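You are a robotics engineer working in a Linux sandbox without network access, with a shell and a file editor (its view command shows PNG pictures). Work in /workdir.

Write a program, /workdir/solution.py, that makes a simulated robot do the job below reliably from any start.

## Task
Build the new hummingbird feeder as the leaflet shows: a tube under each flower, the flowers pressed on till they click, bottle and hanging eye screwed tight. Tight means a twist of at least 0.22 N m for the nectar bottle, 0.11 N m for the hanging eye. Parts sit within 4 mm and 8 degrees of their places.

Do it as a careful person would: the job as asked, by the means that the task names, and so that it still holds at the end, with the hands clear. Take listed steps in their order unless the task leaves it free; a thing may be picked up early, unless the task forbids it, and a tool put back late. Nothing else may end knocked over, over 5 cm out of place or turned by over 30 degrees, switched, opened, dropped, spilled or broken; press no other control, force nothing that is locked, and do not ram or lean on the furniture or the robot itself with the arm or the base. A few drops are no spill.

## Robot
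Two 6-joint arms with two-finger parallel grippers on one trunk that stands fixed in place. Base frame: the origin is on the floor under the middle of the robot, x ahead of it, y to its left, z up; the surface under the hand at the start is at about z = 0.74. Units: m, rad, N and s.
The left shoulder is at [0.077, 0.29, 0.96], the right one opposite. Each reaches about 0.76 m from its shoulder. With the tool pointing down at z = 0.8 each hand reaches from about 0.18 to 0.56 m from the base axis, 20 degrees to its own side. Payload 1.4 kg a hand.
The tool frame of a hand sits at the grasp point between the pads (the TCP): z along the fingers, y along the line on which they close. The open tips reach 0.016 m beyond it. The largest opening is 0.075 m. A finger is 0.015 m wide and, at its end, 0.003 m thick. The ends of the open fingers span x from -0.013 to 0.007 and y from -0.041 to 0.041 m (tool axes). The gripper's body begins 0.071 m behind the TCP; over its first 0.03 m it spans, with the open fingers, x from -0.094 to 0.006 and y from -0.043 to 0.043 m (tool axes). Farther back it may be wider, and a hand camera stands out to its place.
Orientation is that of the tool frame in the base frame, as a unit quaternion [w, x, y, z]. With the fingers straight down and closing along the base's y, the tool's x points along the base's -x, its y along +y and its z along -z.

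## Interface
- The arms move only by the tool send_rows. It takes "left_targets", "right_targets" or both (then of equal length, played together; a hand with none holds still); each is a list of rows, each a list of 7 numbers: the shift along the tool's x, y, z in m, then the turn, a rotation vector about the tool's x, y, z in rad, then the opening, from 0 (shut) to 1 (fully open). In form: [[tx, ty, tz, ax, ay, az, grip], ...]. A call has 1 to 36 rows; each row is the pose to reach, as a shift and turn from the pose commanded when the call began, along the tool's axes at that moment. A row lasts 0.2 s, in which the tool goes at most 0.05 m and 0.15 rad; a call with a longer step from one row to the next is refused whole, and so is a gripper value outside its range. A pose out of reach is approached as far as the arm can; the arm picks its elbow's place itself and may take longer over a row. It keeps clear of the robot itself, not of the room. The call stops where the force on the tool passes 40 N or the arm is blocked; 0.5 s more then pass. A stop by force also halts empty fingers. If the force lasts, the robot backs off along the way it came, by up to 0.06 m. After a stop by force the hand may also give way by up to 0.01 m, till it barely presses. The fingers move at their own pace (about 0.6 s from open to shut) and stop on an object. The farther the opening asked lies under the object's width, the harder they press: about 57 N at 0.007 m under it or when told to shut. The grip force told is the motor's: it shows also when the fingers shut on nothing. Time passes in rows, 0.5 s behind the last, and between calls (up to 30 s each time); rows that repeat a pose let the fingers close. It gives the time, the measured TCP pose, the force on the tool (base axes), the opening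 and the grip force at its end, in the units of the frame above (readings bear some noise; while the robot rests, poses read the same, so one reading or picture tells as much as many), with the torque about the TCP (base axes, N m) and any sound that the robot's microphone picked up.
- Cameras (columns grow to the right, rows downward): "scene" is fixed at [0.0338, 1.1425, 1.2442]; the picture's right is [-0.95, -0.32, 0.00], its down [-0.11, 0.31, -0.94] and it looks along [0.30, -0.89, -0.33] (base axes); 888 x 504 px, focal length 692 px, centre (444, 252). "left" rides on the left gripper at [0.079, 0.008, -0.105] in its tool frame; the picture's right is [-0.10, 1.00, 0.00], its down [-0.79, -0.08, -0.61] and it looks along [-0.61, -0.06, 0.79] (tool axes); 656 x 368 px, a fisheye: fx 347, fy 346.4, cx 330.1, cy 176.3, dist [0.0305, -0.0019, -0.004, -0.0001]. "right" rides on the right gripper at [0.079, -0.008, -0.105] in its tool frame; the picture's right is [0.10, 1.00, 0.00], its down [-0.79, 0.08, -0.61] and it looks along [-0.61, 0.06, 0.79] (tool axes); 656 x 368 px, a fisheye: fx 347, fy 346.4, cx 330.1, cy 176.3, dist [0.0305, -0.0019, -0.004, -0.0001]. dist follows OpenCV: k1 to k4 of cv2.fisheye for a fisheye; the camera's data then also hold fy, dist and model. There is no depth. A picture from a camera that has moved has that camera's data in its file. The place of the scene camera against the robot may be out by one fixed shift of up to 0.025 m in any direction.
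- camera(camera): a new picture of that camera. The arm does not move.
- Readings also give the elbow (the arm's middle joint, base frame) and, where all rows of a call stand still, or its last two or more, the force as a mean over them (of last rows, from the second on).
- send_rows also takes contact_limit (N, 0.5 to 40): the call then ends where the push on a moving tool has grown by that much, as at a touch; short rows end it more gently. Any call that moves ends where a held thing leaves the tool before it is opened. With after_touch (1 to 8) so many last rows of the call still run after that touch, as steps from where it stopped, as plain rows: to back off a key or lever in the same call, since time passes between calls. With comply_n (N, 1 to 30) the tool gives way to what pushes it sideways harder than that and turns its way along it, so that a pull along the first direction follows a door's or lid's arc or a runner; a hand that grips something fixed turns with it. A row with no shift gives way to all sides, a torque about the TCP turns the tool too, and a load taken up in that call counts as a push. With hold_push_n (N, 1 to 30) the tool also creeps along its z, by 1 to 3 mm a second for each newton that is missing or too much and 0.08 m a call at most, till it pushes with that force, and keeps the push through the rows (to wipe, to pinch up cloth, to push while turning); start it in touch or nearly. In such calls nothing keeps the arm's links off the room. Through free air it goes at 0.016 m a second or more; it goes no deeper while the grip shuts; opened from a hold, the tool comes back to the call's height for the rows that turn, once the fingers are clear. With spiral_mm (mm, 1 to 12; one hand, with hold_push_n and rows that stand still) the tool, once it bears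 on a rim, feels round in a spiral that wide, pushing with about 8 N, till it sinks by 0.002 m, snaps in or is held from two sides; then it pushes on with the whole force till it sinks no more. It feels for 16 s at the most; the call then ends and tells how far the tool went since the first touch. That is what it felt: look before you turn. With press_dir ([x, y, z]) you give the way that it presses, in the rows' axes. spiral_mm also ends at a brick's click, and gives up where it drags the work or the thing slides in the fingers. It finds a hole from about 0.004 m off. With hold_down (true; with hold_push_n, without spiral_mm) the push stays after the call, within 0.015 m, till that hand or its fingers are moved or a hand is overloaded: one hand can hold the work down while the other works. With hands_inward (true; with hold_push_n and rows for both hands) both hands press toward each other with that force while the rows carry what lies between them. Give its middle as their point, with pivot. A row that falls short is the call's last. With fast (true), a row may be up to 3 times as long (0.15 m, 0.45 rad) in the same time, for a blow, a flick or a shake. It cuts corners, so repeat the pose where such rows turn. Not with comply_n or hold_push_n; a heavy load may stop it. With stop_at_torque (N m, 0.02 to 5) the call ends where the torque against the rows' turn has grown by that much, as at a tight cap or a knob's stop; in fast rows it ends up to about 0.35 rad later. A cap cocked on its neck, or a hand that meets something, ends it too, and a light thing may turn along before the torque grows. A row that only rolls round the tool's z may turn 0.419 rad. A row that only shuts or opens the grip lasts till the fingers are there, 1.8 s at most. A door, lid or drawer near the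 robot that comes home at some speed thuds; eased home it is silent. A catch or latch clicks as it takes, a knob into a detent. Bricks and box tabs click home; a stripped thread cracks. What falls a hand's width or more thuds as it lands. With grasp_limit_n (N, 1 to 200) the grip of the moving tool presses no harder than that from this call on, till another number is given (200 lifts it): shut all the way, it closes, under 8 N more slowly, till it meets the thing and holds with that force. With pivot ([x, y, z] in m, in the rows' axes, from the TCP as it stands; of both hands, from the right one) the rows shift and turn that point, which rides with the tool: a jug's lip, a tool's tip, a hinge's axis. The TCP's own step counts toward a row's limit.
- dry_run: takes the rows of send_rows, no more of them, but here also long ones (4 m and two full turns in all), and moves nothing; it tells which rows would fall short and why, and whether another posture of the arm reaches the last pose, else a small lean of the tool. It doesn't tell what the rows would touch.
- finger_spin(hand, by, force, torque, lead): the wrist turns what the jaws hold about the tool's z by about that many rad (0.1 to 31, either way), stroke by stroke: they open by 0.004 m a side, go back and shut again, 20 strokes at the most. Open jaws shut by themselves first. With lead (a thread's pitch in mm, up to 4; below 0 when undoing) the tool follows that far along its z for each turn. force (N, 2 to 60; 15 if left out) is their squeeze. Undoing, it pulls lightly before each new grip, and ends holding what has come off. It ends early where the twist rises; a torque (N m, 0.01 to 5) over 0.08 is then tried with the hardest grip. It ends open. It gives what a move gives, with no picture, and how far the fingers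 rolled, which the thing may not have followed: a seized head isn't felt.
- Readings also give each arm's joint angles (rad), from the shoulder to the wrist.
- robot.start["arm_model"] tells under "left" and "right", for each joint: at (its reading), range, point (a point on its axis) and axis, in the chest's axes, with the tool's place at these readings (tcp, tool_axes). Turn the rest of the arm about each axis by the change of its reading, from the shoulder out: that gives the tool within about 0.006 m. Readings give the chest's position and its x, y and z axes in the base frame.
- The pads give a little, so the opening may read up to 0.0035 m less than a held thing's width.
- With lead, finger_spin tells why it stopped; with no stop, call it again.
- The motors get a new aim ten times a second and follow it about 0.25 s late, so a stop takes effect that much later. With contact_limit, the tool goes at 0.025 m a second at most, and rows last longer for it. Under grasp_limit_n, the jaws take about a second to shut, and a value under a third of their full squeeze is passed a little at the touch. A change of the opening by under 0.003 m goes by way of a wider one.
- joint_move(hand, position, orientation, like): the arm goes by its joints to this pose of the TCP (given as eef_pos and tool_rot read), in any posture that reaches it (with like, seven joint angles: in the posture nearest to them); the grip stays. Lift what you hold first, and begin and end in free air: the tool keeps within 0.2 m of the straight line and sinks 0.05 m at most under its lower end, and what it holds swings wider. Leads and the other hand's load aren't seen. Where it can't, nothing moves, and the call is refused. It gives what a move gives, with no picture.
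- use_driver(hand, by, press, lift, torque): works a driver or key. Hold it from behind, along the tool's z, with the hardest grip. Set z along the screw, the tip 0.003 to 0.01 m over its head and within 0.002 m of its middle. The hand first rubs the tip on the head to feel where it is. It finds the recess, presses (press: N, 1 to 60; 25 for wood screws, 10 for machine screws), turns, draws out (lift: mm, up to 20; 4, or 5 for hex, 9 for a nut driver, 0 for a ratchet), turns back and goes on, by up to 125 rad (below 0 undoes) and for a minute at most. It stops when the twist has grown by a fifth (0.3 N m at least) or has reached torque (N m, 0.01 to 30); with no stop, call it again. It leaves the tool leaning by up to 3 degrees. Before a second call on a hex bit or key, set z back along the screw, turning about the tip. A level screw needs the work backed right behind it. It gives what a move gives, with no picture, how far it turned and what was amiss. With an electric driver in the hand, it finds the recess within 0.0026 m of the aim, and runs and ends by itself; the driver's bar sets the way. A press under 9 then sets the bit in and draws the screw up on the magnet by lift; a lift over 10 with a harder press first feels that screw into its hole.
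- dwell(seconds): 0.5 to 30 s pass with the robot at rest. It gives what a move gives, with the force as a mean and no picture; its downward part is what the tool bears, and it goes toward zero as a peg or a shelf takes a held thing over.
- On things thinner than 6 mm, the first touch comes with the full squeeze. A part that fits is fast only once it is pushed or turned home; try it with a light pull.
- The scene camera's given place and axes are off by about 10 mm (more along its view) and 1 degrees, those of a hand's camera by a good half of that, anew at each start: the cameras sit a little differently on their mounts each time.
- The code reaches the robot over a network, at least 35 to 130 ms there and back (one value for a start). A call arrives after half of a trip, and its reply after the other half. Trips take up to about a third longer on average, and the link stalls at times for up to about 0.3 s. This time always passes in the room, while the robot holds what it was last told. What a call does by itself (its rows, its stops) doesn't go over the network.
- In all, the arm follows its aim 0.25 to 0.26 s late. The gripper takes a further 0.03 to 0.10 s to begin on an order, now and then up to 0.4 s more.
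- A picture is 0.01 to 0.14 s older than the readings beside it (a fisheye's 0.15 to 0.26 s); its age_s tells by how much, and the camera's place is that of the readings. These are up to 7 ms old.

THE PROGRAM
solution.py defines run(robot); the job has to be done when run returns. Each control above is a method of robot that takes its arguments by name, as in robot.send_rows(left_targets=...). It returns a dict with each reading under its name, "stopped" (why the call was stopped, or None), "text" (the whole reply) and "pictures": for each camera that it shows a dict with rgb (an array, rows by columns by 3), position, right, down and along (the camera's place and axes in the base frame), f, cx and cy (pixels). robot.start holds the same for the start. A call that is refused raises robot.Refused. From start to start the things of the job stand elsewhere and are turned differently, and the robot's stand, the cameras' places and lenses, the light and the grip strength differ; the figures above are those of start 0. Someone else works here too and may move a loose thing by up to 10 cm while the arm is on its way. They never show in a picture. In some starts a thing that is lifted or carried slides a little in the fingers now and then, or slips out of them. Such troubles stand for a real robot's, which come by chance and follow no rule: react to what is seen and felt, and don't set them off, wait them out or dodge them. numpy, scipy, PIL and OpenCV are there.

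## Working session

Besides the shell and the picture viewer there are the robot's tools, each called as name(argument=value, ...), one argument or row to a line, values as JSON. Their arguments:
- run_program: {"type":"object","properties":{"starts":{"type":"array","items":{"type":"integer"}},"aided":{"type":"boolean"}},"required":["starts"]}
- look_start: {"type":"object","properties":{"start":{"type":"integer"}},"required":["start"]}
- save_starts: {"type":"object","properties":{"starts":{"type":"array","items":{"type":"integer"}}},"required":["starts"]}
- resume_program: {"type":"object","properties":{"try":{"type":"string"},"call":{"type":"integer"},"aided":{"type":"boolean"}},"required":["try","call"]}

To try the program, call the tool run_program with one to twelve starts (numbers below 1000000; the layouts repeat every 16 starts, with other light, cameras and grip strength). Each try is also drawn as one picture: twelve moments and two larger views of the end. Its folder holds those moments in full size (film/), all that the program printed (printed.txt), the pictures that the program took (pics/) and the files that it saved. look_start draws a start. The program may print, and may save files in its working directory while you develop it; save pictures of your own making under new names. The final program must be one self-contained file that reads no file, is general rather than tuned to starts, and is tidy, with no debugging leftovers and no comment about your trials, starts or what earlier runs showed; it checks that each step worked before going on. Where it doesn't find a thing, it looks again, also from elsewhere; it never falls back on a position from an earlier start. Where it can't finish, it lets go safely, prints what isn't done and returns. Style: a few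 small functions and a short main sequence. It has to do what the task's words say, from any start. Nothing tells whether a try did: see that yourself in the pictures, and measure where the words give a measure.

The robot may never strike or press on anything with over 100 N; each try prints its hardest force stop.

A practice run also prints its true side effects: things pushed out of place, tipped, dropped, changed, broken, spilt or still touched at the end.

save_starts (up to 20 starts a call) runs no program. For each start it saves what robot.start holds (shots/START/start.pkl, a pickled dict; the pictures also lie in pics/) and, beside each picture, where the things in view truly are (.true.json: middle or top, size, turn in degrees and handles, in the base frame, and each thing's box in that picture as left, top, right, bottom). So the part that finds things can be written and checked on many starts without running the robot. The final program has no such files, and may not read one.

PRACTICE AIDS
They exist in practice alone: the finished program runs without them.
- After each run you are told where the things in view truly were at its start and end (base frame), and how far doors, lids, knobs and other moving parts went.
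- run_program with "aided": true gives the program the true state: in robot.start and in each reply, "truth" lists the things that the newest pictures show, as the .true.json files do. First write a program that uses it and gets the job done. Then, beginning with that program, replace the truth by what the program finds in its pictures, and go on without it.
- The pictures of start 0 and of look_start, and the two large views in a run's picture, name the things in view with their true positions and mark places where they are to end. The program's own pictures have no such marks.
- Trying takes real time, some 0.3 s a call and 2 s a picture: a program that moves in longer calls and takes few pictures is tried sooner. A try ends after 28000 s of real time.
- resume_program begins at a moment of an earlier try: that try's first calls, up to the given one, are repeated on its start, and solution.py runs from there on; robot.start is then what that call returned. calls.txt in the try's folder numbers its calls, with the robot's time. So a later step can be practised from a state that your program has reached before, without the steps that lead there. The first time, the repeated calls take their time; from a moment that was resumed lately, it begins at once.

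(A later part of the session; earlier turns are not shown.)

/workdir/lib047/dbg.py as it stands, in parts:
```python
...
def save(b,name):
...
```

View /workdir/v/tubes.png

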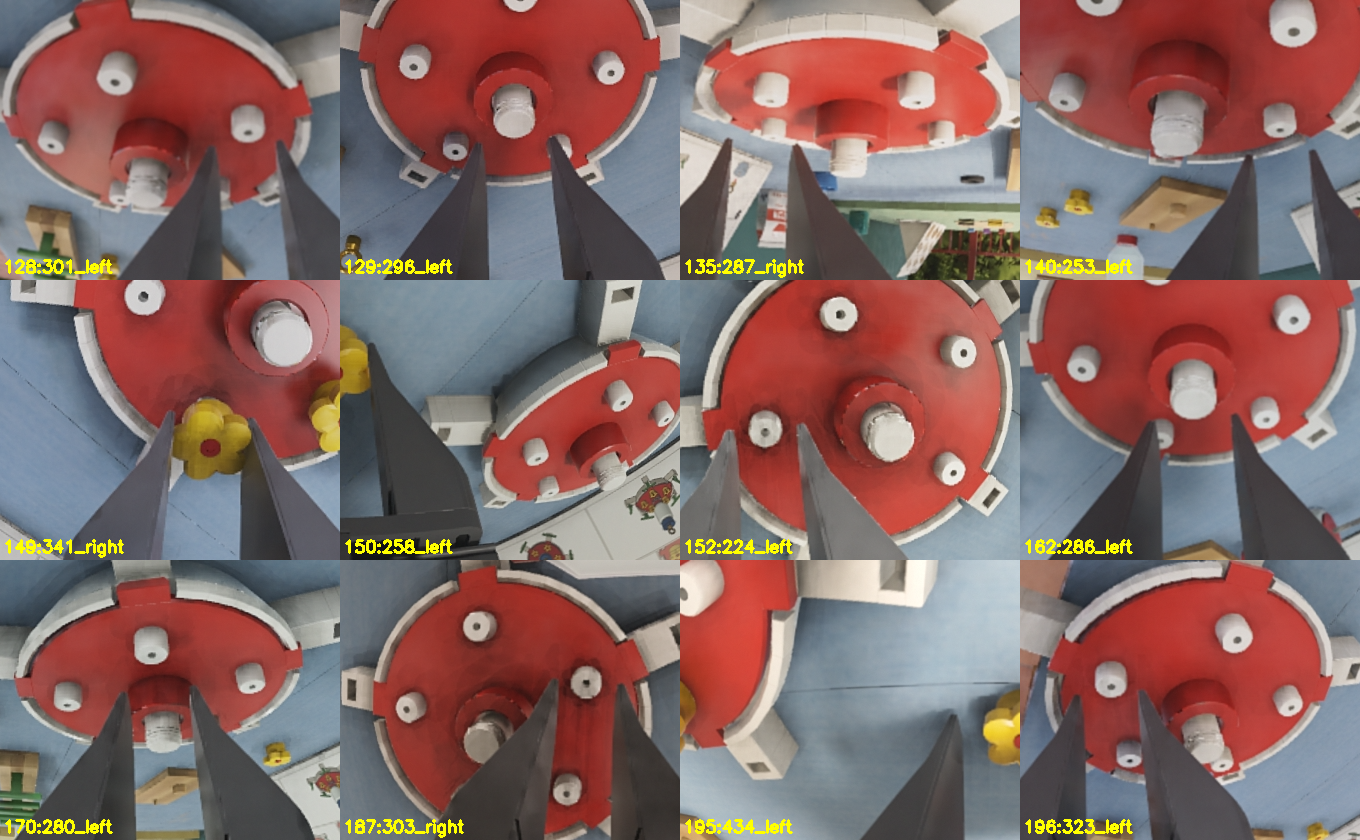

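run_program(
  starts=[153,157,158,159,186,212,211,178,203,166],
)

```text
start 153: the program ran to its end; ended at 1559 s after 934 calls; force stops 0; side effects: none; picture: runs/048_start153/film.png
truly, at the start (base frame, m): feeder basin middle [0.438, 0.027, 0.773], turned -15.0 degrees; feeder cover middle [0.597, 0.404, 0.751], turned 164.0 degrees; feed tube middle [0.469, 0.332, 0.756], turned 75.0 degrees; feeder perch middle [0.308, -0.159, 0.765], turned -103.0 degrees; feed tube middle [0.433, 0.191, 0.756], turned -54.0 degrees; feeder perch middle [0.298, -0.203, 0.765], turned -103.0 degrees; feed tube middle [0.256, 0.461, 0.756], turned -27.0 degrees; feeder perch middle [0.287, -0.248, 0.765], turned -103.0 degrees; feed tube middle [0.279, -0.019, 0.756], turned -74.0 degrees; feeder perch middle [0.276, -0.293, 0.765], turned -103.0 degrees; feed tube middle [0.256, 0.254, 0.756], turned -131.0 degrees; feeder perch middle [0.266, -0.338, 0.765], turned -103.0 degrees; seal ring middle [0.581, 0.201, 0.743], turned -173.0 degrees; ant moat middle [0.409, 0.446, 0.753], turned 100.0 degrees; feeder flower middle [0.262, -0.098, 0.75], turned 168.0 degrees; feeder flower middle [0.262, 0.026, 0.75], turned 125.0 degrees
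truly, at the end (base frame, m): feeder basin middle [0.347, -0.008, 0.773], turned -165.0 degrees; feeder cover middle [0.35, -0.001, 0.779], turned -94.0 degrees; feeder perch middle [0.383, 0.096, 0.767], turned 68.0 degrees; feeder perch middle [0.449, -0.007, 0.767], turned 177.0 degrees; feeder perch middle [0.264, 0.065, 0.767], turned 141.0 degrees; feeder perch middle [0.258, -0.058, 0.767], turned -147.0 degrees; feeder perch middle [0.371, -0.102, 0.767], turned -75.0 degrees; seal ring middle [0.346, -0.001, 0.793], turned 159.0 degrees; ant moat middle [0.345, 0.0, 0.909], turned 40.0 degrees; feeder flower middle [0.396, -0.004, 0.783], turned 32.0 degrees; feeder flower middle [0.358, -0.049, 0.783], turned 62.0 degrees; feeder flower middle [0.364, 0.046, 0.783], turned -169.0 degrees; feeder flower middle [0.304, -0.027, 0.783], turned 33.0 degrees; feeder flower middle [0.307, 0.031, 0.783], turned 162.0 degrees; nectar bottle middle [0.345, -0.001, 0.864], turned -12.0 degrees; hanging eye middle [0.345, -0.001, 0.944], turned -164.0 degrees
The feeder is built.

start 157: the program ran to its end; ended at 1564 s after 953 calls; force stops 0; side effects: none; picture: runs/048_start157/film.png
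truly, at the start (base frame, m): feeder basin middle [0.405, -0.075, 0.773], turned -89.0 degrees; feeder cover middle [0.535, 0.175, 0.751], turned -89.0 degrees; feed tube middle [0.456, 0.297, 0.756], turned -166.0 degrees; feeder perch middle [0.308, -0.278, 0.765], turned -89.0 degrees; feed tube middle [0.331, 0.339, 0.756], turned 46.0 degrees; feeder perch middle [0.309, -0.324, 0.765], turned -89.0 degrees; feed tube middle [0.563, 0.325, 0.756], turned 87.0 degrees; feeder perch middle [0.309, -0.371, 0.765], turned -90.0 degrees; feed tube middle [0.422, 0.23, 0.756], turned 54.0 degrees; feeder perch middle [0.311, -0.416, 0.765], turned -89.0 degrees; feed tube middle [0.249, 0.106, 0.756], turned -28.0 degrees; feeder perch middle [0.312, -0.462, 0.765], turned -89.0 degrees; seal ring middle [0.261, 0.375, 0.743], turned -33.0 degrees; ant moat middle [0.372, 0.399, 0.753], turned 111.0 degrees; feeder flower middle [0.246, -0.02, 0.75], turned 115.0 degrees; feeder flower middle [0.567, -0.239, 0.75], turned 96.0 degrees
truly, at the end (base frame, m): feeder basin middle [0.405, -0.075, 0.773], turned -90.0 degrees; feeder cover middle [0.398, -0.078, 0.779], turned -162.0 degrees; feeder perch middle [0.43, -0.175, 0.767], turned -72.0 degrees; feeder perch middle [0.313, -0.015, 0.767], turned -36.0 degrees; feeder perch middle [0.501, -0.076, 0.767], turned 0.0 degrees; feeder perch middle [0.43, 0.023, 0.767], turned 72.0 degrees; feeder perch middle [0.313, -0.137, 0.767], turned 36.0 degrees; seal ring middle [0.397, -0.075, 0.793], turned -138.0 degrees; ant moat middle [0.397, -0.075, 0.909], turned 49.0 degrees; feeder flower middle [0.413, -0.122, 0.783], turned 63.0 degrees; feeder flower middle [0.357, -0.105, 0.783], turned 137.0 degrees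; feeder flower middle [0.356, -0.046, 0.783], turned 18.0 degrees; feeder flower middle [0.412, -0.027, 0.783], turned 135.0 degrees; feeder flower middle [0.447, -0.074, 0.783], turned 51.0 degrees; nectar bottle middle [0.398, -0.076, 0.864], turned -87.0 degrees; hanging eye middle [0.398, -0.076, 0.944], turned -4.0 degrees
The feeder is built.

start 158: the program ran to its end; ended at 1662 s after 966 calls; force stops 0; side effects: none; picture: runs/048_start158/film.png
truly, at the start (base frame, m): feeder basin middle [0.529, 0.024, 0.773], turned 93.0 degrees; feeder cover middle [0.565, 0.275, 0.751], turned -105.0 degrees; feed tube middle [0.424, 0.424, 0.756], turned -40.0 degrees; feeder perch middle [0.305, -0.154, 0.765], turned -90.0 degrees; feed tube middle [0.447, 0.229, 0.756], turned -176.0 degrees; feeder perch middle [0.305, -0.2, 0.765], turned -90.0 degrees; feed tube middle [0.443, 0.188, 0.756], turned 161.0 degrees; feeder perch middle [0.305, -0.246, 0.765], turned -90.0 degrees; feed tube middle [0.292, 0.294, 0.756], turned 150.0 degrees; feeder perch middle [0.305, -0.292, 0.765], turned -90.0 degrees; feed tube middle [0.433, -0.119, 0.756], turned 73.0 degrees; feeder perch middle [0.305, -0.338, 0.765], turned -90.0 degrees; seal ring middle [0.301, 0.122, 0.743], turned 5.0 degrees; ant moat middle [0.521, 0.486, 0.753], turned -68.0 degrees; feeder flower middle [0.589, -0.387, 0.75], turned -140.0 degrees; feeder flower middle [0.472, -0.387, 0.75], turned -94.0 degrees
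truly, at the end (base frame, m): feeder basin middle [0.369, -0.002, 0.773], turned -85.0 degrees; feeder cover middle [0.36, -0.001, 0.779], turned 58.0 degrees; feeder perch middle [0.402, -0.099, 0.767], turned 113.0 degrees; feeder perch middle [0.386, 0.099, 0.767], turned 77.0 degrees; feeder perch middle [0.466, 0.006, 0.767], turned 5.0 degrees; feeder perch middle [0.283, -0.071, 0.767], turned -139.0 degrees; feeder perch middle [0.273, 0.051, 0.767], turned 149.0 degrees; seal ring middle [0.362, -0.003, 0.793], turned -15.0 degrees; ant moat middle [0.363, -0.004, 0.909], turned -93.0 degrees; feeder flower middle [0.32, 0.024, 0.783], turned 69.0 degrees; feeder flower middle [0.324, -0.035, 0.783], turned -100.0 degrees; feeder flower middle [0.413, 0.001, 0.783], turned 71.0 degrees; feeder flower middle [0.375, 0.046, 0.783], turned 38.0 degrees; feeder flower middle [0.382, -0.049, 0.783], turned -93.0 degrees; nectar bottle middle [0.362, -0.003, 0.864], turned 41.0 degrees; tube block middle [0.37, 0.295, 0.749], turned -90.0 degrees
The feeder is built.

start 159: the program ran to its end; ended at 1674 s after 983 calls; force stops 0; side effects: none; picture: runs/048_start159/film.png
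truly, at the start (base frame, m): feeder basin middle [0.541, -0.016, 0.773], turned -86.0 degrees; feeder cover middle [0.53, 0.259, 0.751], turned 149.0 degrees; feed tube middle [0.478, 0.419, 0.756], turned 8.0 degrees; feeder perch middle [0.354, -0.149, 0.765], turned -105.0 degrees; feed tube middle [0.303, 0.431, 0.756], turned -117.0 degrees; feeder perch middle [0.342, -0.193, 0.765], turned -105.0 degrees; feed tube middle [0.602, 0.406, 0.756], turned 133.0 degrees; feeder perch middle [0.331, -0.238, 0.765], turned -105.0 degrees; feed tube middle [0.29, -0.02, 0.756], turned 126.0 degrees; feeder perch middle [0.319, -0.282, 0.765], turned -105.0 degrees; feed tube middle [0.338, 0.105, 0.756], turned -154.0 degrees; feeder perch middle [0.307, -0.327, 0.765], turned -105.0 degrees; seal ring middle [0.585, 0.424, 0.743], turned 27.0 degrees; ant moat middle [0.669, 0.466, 0.753], turned -105.0 degrees; feeder flower middle [0.343, 0.041, 0.75], turned -32.0 degrees; feeder flower middle [0.352, -0.043, 0.75], turned 47.0 degrees
truly, at the end (base frame, m): feeder basin middle [0.346, 0.011, 0.773], turned -176.0 degrees; feeder cover middle [0.344, 0.022, 0.779], turned 40.0 degrees; feeder perch middle [0.28, 0.099, 0.767], turned 130.0 degrees; feeder perch middle [0.402, 0.106, 0.767], turned -122.0 degrees; feeder perch middle [0.447, -0.007, 0.767], turned 166.0 degrees; feeder perch middle [0.352, -0.086, 0.767], turned -86.0 degrees; feeder perch middle [0.249, -0.02, 0.767], turned -158.0 degrees; seal ring middle [0.346, 0.019, 0.793], turned -48.0 degrees; ant moat middle [0.346, 0.018, 0.909], turned -161.0 degrees; feeder flower middle [0.373, 0.062, 0.783], turned -95.0 degrees; feeder flower middle [0.315, 0.058, 0.783], turned -50.0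 degrees; feeder flower middle [0.3, 0.001, 0.783], turned 167.0 degrees; feeder flower middle [0.35, -0.031, 0.783], turned -48.0 degrees; feeder flower middle [0.395, 0.007, 0.783], turned 162.0 degrees; nectar bottle middle [0.346, 0.018, 0.864], turned 16.0 degrees; hanging eye middle [0.346, 0.018, 0.944], turned 13.0 degrees
The feeder is built.

start 186: the program ran to its end; ended at 1726 s after 1007 calls; force stops 0; side effects: none; picture: runs/048_start186/film.png
truly, at the start (base frame, m): feeder basin middle [0.483, -0.15, 0.773], turned -91.0 degrees; feeder cover middle [0.595, 0.084, 0.751], turned -84.0 degrees; feed tube middle [0.435, 0.0, 0.756], turned 150.0 degrees; feeder perch middle [0.36, -0.313, 0.765], turned -87.0 degrees; feed tube middle [0.45, 0.146, 0.756], turned 67.0 degrees; feeder perch middle [0.363, -0.359, 0.765], turned -87.0 degrees; feed tube middle [0.325, -0.088, 0.756], turned 60.0 degrees; feeder perch middle [0.365, -0.405, 0.765], turned -87.0 degrees; feed tube middle [0.655, -0.123, 0.756], turned 14.0 degrees; feeder perch middle [0.367, -0.451, 0.765], turned -87.0 degrees; feed tube middle [0.638, 0.28, 0.756], turned 87.0 degrees; feeder perch middle [0.369, -0.497, 0.765], turned -87.0 degrees; seal ring middle [0.693, 0.355, 0.743], turned 40.0 degrees; ant moat middle [0.766, 0.159, 0.753], turned -43.0 degrees; feeder flower middle [0.297, -0.322, 0.75], turned -16.0 degrees; feeder flower middle [0.627, -0.209, 0.75], turned 167.0 degrees
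truly, at the end (base frame, m): feeder basin middle [0.425, -0.085, 0.773], turned 27.0 degrees; feeder cover middle [0.426, -0.088, 0.779], turned 27.0 degrees; feeder perch middle [0.381, 0.001, 0.767], turned 117.0 degrees; feeder perch middle [0.521, -0.139, 0.767], turned -26.0 degrees; feeder perch middle [0.412, -0.194, 0.767], turned 81.0 degrees; feeder perch middle [0.325, -0.108, 0.767], turned 9.0 degrees; feeder perch middle [0.502, -0.018, 0.767], turned 45.0 degrees; seal ring middle [0.428, -0.09, 0.793], turned -11.0 degrees; ant moat middle [0.428, -0.092, 0.909], turned -121.0 degrees; feeder flower middle [0.42, -0.141, 0.783], turned -27.0 degrees; feeder flower middle [0.472, -0.114, 0.783], turned 178.0 degrees; feeder flower middle [0.463, -0.056, 0.783], turned -179.0 degrees; feeder flower middle [0.378, -0.099, 0.783], turned -153.0 degrees; feeder flower middle [0.405, -0.047, 0.783], turned -137.0 degrees; nectar bottle middle [0.428, -0.091, 0.864], turned 54.0 degrees; hanging eye middle [0.428, -0.091, 0.944], turned -5.0 degrees
The feeder is built.

start 212: the program ran to its end; ended at 1779 s after 1017 calls; force stops 0; side effects: none; picture: runs/048_start212/film.png
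truly, at the start (base frame, m): feeder basin middle [0.493, -0.132, 0.773], turned -82.0 degrees; feeder cover middle [0.573, 0.111, 0.751], turned 106.0 degrees; feed tube middle [0.718, 0.262, 0.756], turned -76.0 degrees; feeder perch middle [0.426, -0.351, 0.765], turned -95.0 degrees; feed tube middle [0.714, 0.122, 0.756], turned 144.0 degrees; feeder perch middle [0.422, -0.396, 0.765], turned -95.0 degrees; feed tube middle [0.351, 0.166, 0.756], turned 141.0 degrees; feeder perch middle [0.418, -0.442, 0.765], turned -95.0 degrees; feed tube middle [0.653, -0.045, 0.756], turned -177.0 degrees; feeder perch middle [0.414, -0.488, 0.765], turned -95.0 degrees; feed tube middle [0.339, -0.134, 0.756], turned 2.0 degrees; feeder perch middle [0.409, -0.534, 0.765], turned -95.0 degrees; seal ring middle [0.702, 0.351, 0.743], turned -156.0 degrees; ant moat middle [0.768, 0.203, 0.753], turned -172.0 degrees; feeder flower middle [0.701, -0.281, 0.75], turned 141.0 degrees; feeder flower middle [0.755, -0.449, 0.75], turned 103.0 degrees
truly, at the end (base frame, m): feeder basin middle [0.385, -0.104, 0.773], turned 37.0 degrees; feeder cover middle [0.39, -0.114, 0.779], turned -179.0 degrees; feeder perch middle [0.327, -0.028, 0.767], turned -53.0 degrees; feeder perch middle [0.392, -0.215, 0.767], turned 91.0 degrees; feeder perch middle [0.489, -0.141, 0.767], turned -17.0 degrees; feeder perch middle [0.449, -0.025, 0.767], turned 55.0 degrees; feeder perch middle [0.291, -0.144, 0.767], turned 19.0 degrees; seal ring middle [0.391, -0.11, 0.793], turned 151.0 degrees; ant moat middle [0.39, -0.11, 0.909], turned 152.0 degrees; feeder flower middle [0.343, -0.127, 0.783], turned 172.0 degrees; feeder flower middle [0.419, -0.069, 0.783], turned 176.0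 degrees; feeder flower middle [0.438, -0.125, 0.783], turned 29.0 degrees; feeder flower middle [0.391, -0.161, 0.783], turned 142.0 degrees; feeder flower middle [0.36, -0.071, 0.783], turned -25.0 degrees; nectar bottle middle [0.39, -0.11, 0.864], turned 153.0 degrees; hanging eye middle [0.39, -0.11, 0.944], turned -177.0 degrees
The feeder is built.

start 211: the program ran to its end; ended at 1855 s after 1061 calls; force stops 0; side effects: none; picture: runs/048_start211/film.png
truly, at the start (base frame, m): feeder basin middle [0.54, 0.075, 0.773], turned -85.0 degrees; feeder cover middle [0.629, 0.302, 0.751], turned -87.0 degrees; feed tube middle [0.357, 0.236, 0.756], turned 154.0 degrees; feeder perch middle [0.424, -0.116, 0.765], turned -91.0 degrees; feed tube middle [0.386, 0.106, 0.756], turned 18.0 degrees; feeder perch middle [0.424, -0.162, 0.765], turned -91.0 degrees; feed tube middle [0.489, 0.455, 0.756], turned -90.0 degrees; feeder perch middle [0.423, -0.208, 0.765], turned -91.0 degrees; feed tube middle [0.575, 0.477, 0.756], turned -113.0 degrees; feeder perch middle [0.423, -0.254, 0.765], turned -91.0 degrees; feed tube middle [0.502, 0.255, 0.756], turned 64.0 degrees; feeder perch middle [0.422, -0.3, 0.765], turned -91.0 degrees; seal ring middle [0.351, 0.366, 0.743], turned 115.0 degrees; ant moat middle [0.525, 0.541, 0.753], turned 36.0 degrees; feeder flower middle [0.539, -0.293, 0.75], turned 62.0 degrees; feeder flower middle [0.693, 0.088, 0.75], turned 0.0 degrees
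truly, at the end (base frame, m): feeder basin middle [0.349, 0.033, 0.773], turned 125.0 degrees; feeder cover middle [0.353, 0.036, 0.779], turned 126.0 degrees; feeder perch middle [0.388, 0.136, 0.767], turned 71.0 degrees; feeder perch middle [0.272, 0.1, 0.767], turned 143.0 degrees; feeder perch middle [0.459, 0.037, 0.767], turned 179.0 degrees; feeder perch middle [0.27, -0.023, 0.767], turned -145.0 degrees; feeder perch middle [0.386, -0.062, 0.767], turned -74.0 degrees; seal ring middle [0.355, 0.038, 0.793], turned 53.0 degrees; ant moat middle [0.356, 0.038, 0.909], turned -38.0 degrees; feeder flower middle [0.406, 0.038, 0.783], turned -22.0 degrees; feeder flower middle [0.371, -0.009, 0.783], turned -65.0 degrees; feeder flower middle [0.371, 0.086, 0.783], turned 38.0 degrees; feeder flower middle [0.315, 0.068, 0.783], turned 93.0 degrees; feeder flower middle [0.315, 0.009, 0.783], turned 33.0 degrees; nectar bottle middle [0.355, 0.037, 0.864], turned -179.0 degrees; hanging eye middle [0.355, 0.037, 0.944], turned 21.0 degrees
The feeder is built.

start 178: the program ran to its end; ended at 1624 s after 962 calls; force stops 0; side effects: none; picture: runs/048_start178/film.png
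truly, at the start (base frame, m): feeder basin middle [0.508, -0.016, 0.773], turned -87.0 degrees; feeder cover middle [0.63, 0.326, 0.751], turned 88.0 degrees; feed tube middle [0.467, 0.138, 0.756], turned 117.0 degrees; feeder perch middle [0.343, -0.26, 0.765], turned -87.0 degrees; feed tube middle [0.524, 0.14, 0.756], turned -116.0 degrees; feeder perch middle [0.345, -0.306, 0.765], turned -87.0 degrees; feed tube middle [0.368, -0.07, 0.756], turned -170.0 degrees; feeder perch middle [0.348, -0.352, 0.765], turned -87.0 degrees; feed tube middle [0.3, -0.033, 0.756], turned -166.0 degrees; feeder perch middle [0.35, -0.398, 0.765], turned -87.0 degrees; feed tube middle [0.399, 0.243, 0.756], turned -82.0 degrees; feeder perch middle [0.352, -0.444, 0.765], turned -87.0 degrees; seal ring middle [0.307, 0.136, 0.743], turned 172.0 degrees; ant moat middle [0.465, 0.413, 0.753], turned -136.0 degrees; feeder flower middle [0.283, -0.348, 0.75], turned -21.0 degrees; feeder flower middle [0.465, -0.298, 0.75], turned 52.0 degrees
truly, at the end (base frame, m): feeder basin middle [0.396, -0.011, 0.773], turned -87.0 degrees; feeder cover middle [0.385, -0.01, 0.779], turned 58.0 degrees; feeder perch middle [0.492, -0.005, 0.767], turned -177.0 degrees; feeder perch middle [0.415, 0.089, 0.767], turned 74.0 degrees; feeder perch middle [0.301, 0.045, 0.767], turned -33.0 degrees; feeder perch middle [0.426, -0.109, 0.767], turned 111.0 degrees; feeder perch middle [0.309, -0.077, 0.767], turned 39.0 degrees; seal ring middle [0.389, -0.011, 0.793], turned 98.0 degrees; ant moat middle [0.389, -0.012, 0.909], turned 170.0 degrees; feeder flower middle [0.346, 0.015, 0.783], turned 27.0 degrees; feeder flower middle [0.406, -0.058, 0.783], turned 67.0 degrees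; feeder flower middle [0.35, -0.044, 0.783], turned 81.0 degrees; feeder flower middle [0.438, -0.008, 0.783], turned -2.0 degrees; feeder flower middle [0.4, 0.037, 0.783], turned 10.0 degrees; nectar bottle middle [0.389, -0.011, 0.864], turned 163.0 degrees; perch block middle [0.353, -0.352, 0.749], turned -88.0 degrees
The feeder is built.

start 203: the program ran to its end; ended at 1520 s after 914 calls; force stops 0; side effects: none; picture: runs/048_start203/film.png
truly, at the start (base frame, m): feeder basin middle [0.429, -0.116, 0.773], turned -101.0 degrees; feeder cover middle [0.413, 0.125, 0.751], turned -7.0 degrees; feed tube middle [0.19, -0.079, 0.756], turned -163.0 degrees; feeder perch middle [0.297, -0.345, 0.765], turned -88.0 degrees; feed tube middle [0.224, 0.131, 0.756], turned 93.0 degrees; feeder perch middle [0.299, -0.391, 0.765], turned -88.0 degrees; feed tube middle [0.229, -0.121, 0.756], turned -174.0 degrees; feeder perch middle [0.301, -0.437, 0.765], turned -88.0 degrees; feed tube middle [0.28, -0.058, 0.746], turned -137.0 degrees; feeder perch middle [0.302, -0.483, 0.765], turned -88.0 degrees; feed tube middle [0.224, -0.293, 0.756], turned 155.0 degrees; feeder perch middle [0.304, -0.529, 0.765], turned -87.0 degrees; seal ring middle [0.37, 0.327, 0.743], turned -159.0 degrees; ant moat middle [0.566, 0.344, 0.753], turned -132.0 degrees; feeder flower middle [0.253, -0.062, 0.75], turned 164.0 degrees; feeder flower middle [0.292, -0.275, 0.75], turned 150.0 degrees
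truly, at the end (base frame, m): feeder basin middle [0.43, -0.118, 0.773], turned -102.0 degrees; feeder cover middle [0.423, -0.113, 0.779], turned -30.0 degrees; feeder perch middle [0.433, -0.22, 0.767], turned 96.0 degrees; feeder perch middle [0.327, -0.159, 0.767], turned 24.0 degrees; feeder perch middle [0.353, -0.039, 0.767], turned -48.0 degrees; feeder perch middle [0.474, -0.026, 0.767], turned 60.0 degrees; feeder perch middle [0.524, -0.138, 0.767], turned -12.0 degrees; seal ring middle [0.423, -0.115, 0.793], turned 142.0 degrees; ant moat middle [0.422, -0.116, 0.909], turned 169.0 degrees; feeder flower middle [0.376, -0.137, 0.783], turned -136.0 degrees; feeder flower middle [0.447, -0.073, 0.783], turned 134.0 degrees; feeder flower middle [0.426, -0.166, 0.783], turned -37.0 degrees; feeder flower middle [0.47, -0.127, 0.783], turned 135.0 degrees; feeder flower middle [0.388, -0.079, 0.783], turned -177.0 degrees; nectar bottle middle [0.422, -0.116, 0.864], turned -120.0 degrees; hanging eye middle [0.422, -0.116, 0.944], turned 0.0 degrees
The feeder is built.

start 166: the program ran to its end; ended at 1731 s after 1014 calls; force stops 0; side effects: none; picture: runs/048_start166/film.png
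truly, at the start (base frame, m): feeder basin middle [0.461, 0.042, 0.773], turned -171.0 degrees; feeder cover middle [0.71, 0.386, 0.751], turned -172.0 degrees; feed tube middle [0.413, 0.38, 0.756], turned 32.0 degrees; feeder perch middle [0.314, -0.169, 0.765], turned -93.0 degrees; feed tube middle [0.251, 0.229, 0.756], turned 74.0 degrees; feeder perch middle [0.312, -0.215, 0.765], turned -93.0 degrees; feed tube middle [0.25, 0.167, 0.756], turned -151.0 degrees; feeder perch middle [0.309, -0.261, 0.765], turned -93.0 degrees; feed tube middle [0.239, 0.291, 0.756], turned -58.0 degrees; feeder perch middle [0.306, -0.307, 0.765], turned -93.0 degrees; feed tube middle [0.492, 0.19, 0.756], turned 46.0 degrees; feeder perch middle [0.304, -0.352, 0.765], turned -93.0 degrees; seal ring middle [0.235, 0.387, 0.743], turned -110.0 degrees; ant moat middle [0.419, 0.454, 0.753], turned -88.0 degrees; feeder flower middle [0.442, -0.168, 0.75], turned -180.0 degrees; feeder flower middle [0.257, 0.093, 0.75], turned -131.0 degrees
truly, at the end (base frame, m): feeder basin middle [0.425, 0.023, 0.773], turned 39.0 degrees; feeder cover middle [0.428, 0.02, 0.779], turned 38.0 degrees; feeder perch middle [0.531, -0.011, 0.767], turned 165.0 degrees; feeder perch middle [0.487, 0.103, 0.767], turned 57.0 degrees; feeder perch middle [0.365, 0.099, 0.767], turned 129.0 degrees; feeder perch middle [0.434, -0.087, 0.767], turned -88.0 degrees; feeder perch middle [0.333, -0.02, 0.767], turned 21.0 degrees; seal ring middle [0.43, 0.016, 0.793], turned 116.0 degrees; ant moat middle [0.429, 0.016, 0.909], turned -157.0 degrees; feeder flower middle [0.4, 0.057, 0.783], turned 18.0 degrees; feeder flower middle [0.479, 0.004, 0.783], turned 137.0 degrees; feeder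 flower middle [0.433, -0.032, 0.783], turned 34.0 degrees; feeder flower middle [0.384, 0.0, 0.783], turned 4.0 degrees; feeder flower middle [0.458, 0.059, 0.783], turned 36.0 degrees; nectar bottle middle [0.43, 0.017, 0.864], turned -153.0 degrees; hanging eye middle [0.43, 0.017, 0.944], turned 106.0 degrees
The feeder is built.
```

```bash
cd /workdir; cmp solution.py solution047.py && echo same
```

```text
same
```

```bash
cd /workdir && python tubes_check.py 048 && python - <<'E'
from PIL import Image
import glob
W=Image.new('RGB',(656*2,368*2))
for r,s in enumerate((158,178)):
    fs=sorted(glob.glob(f'/workdir/runs/048_start{s}/pics/*.png'), key=lambda f:int(f.split('/')[-1].split('_')[0]))[-1:]
    fs+=sorted(glob.glob(f'/workdir/runs/048_start{s}/film/*.png'))[-1:]
    for c,f in enumerate(fs): W.paste(Image.open(f).convert('RGB').resize((656,368)),(c*656,r*368))
    print(fs)
W.save('/workdir/v/e048.png')
E
grep -n -E "^(import|from) " solution.py; grep -n -i -E "open\(|np\.load|pickle|imwrite|truth|trial|start [0-9]|debug" solution.py; grep -n "#" solution.py | cut -c1-150 | head -60; head -12 solution.py
```

```text
['/workdir/runs/048_start158/pics/1028_right.png', '/workdir/runs/048_start158/film/11_1662s.png']
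['/workdir/runs/048_start178/pics/1021_right.png', '/workdir/runs/048_start178/film/11_1624s.png']
2:from collections import namedtuple
3:from contextlib import suppress
4:from functools import reduce
5:from itertools import product
7:import cv2
8:import numpy as np
9:from numpy import pi
10:from numpy.linalg import inv, norm
11:from scipy.spatial.transform import Rotation
24:# ---------------------------------------------------------------- geometry
84:# ---------------------------------------------------------------- kinematics
153:# ---------------------------------------------------------------- shapes (drawn in mm)
306:# ---------------------------------------------------------------- pictures
313:# Colours relative to the table's: mean (redness, blueness, brightness) and the lower triangle of the spread.
334:# By how many pixels a whole outline may show shifted (right, down) or swollen.
512:# ---------------------------------------------------------------- what is where
514:# How many there are, the turn after which one looks the same (0: any), the tilts at which it can rest,
515:# and the patches by which it is spotted: colours, height on its axis and size in mm.
531:# How well a new thing must fit, if not as usual: scratches look much like a tube, and the bottle is pale.
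536:# Spreads of a pose: shifts in mm, then turns in mrad.
540:# In the middle of its workspace the tool's position reads about right, whatever the joints' offsets.
743:        if body in self.riders(hand):  # In the fingers' shadow, colours mislead.
970:# ---------------------------------------------------------------- planning
974:# With the elbow bent less than this (rad), the hand does not keep still.
976:# The lowest corners of the camera and the palm.
979:# From the camera along z to what the fingertips hold.
981:# The robot's own plate and shoulders.
986:# How a part is held: the height on its axis, the directions in which the pads may close,
987:# its width there (mm), and a cost for a hold that is only second best.
999:# By how much the pads may stay short of a far part's middle, and above it.
1004:# The tool's pose about the point that it holds, for each tilt.
1189:            costs += 5  # Held that way, its stem does not show.
1342:# ---------------------------------------------------------------- moving an arm
1346:# Limits of the grip (N); a part that is held by its edge would shoot out of a firm one.
1348:# Dying swings of the wrist, in units of its joints' friction.
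1505:# ---------------------------------------------------------------- building
1507:# In the leaflet's order: on what each part sits and where, how deep it goes in,
1508:# how far short of that it may stop in the fingers, and the push (N) that sets it home.
1521:# The twist (N m) to be read at the wrist, with a margin for the joints' friction.
1523:# By how many mm a held part shows too near the camera, with the hand upright and with it tilted far.
1525:# Where a seat is tried, one after the other, about the place where it shows: mm toward the camera and sideways.
1529:# Poses of the right hand from which the table is looked over: x, y, z, turn and tilt.
1607:    # ------------------------------------------------------------ looking
1721:    # ------------------------------------------------------------ taking and leaving
1832:    # ------------------------------------------------------------ fitting
1926:    # ------------------------------------------------------------ choosing the next step
"""Builds the hummingbird feeder with two arms, guided by the hand cameras."""
from collections import namedtuple
from contextlib import suppress
from functools import reduce
from itertools import product

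import cv2
import numpy as np
from numpy import pi
from numpy.linalg import inv, norm
from scipy.spatial.transform import Rotation
```

View /workdir/v/e048.png

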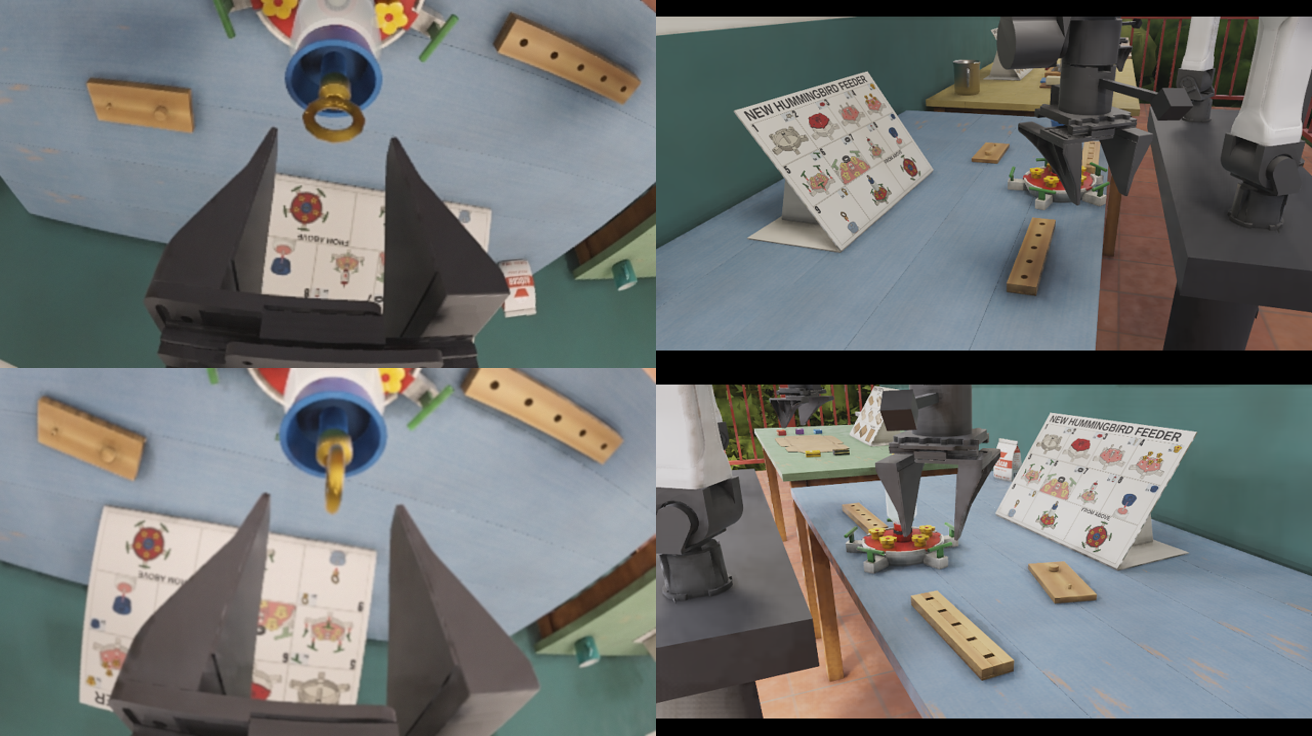

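View /workdir/v/tubes.png

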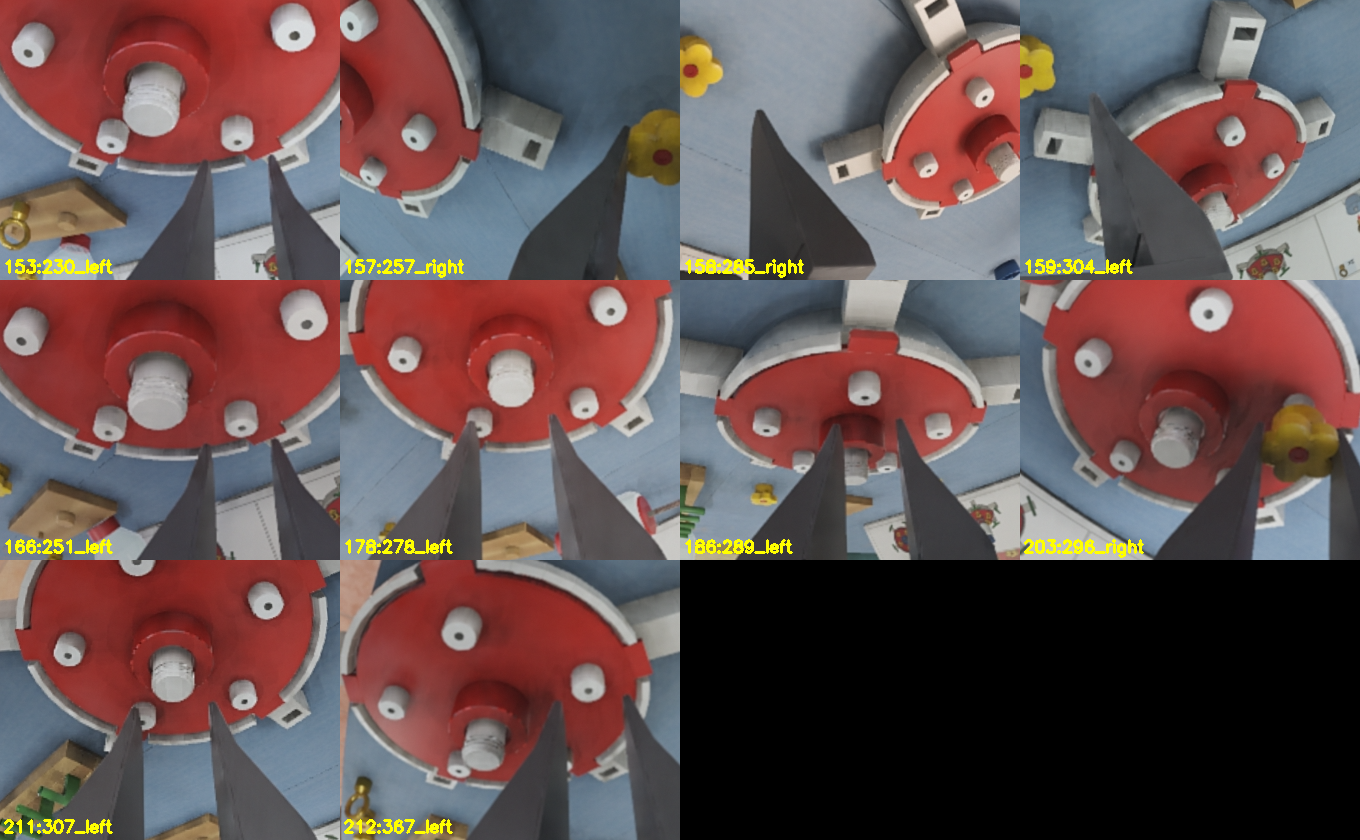

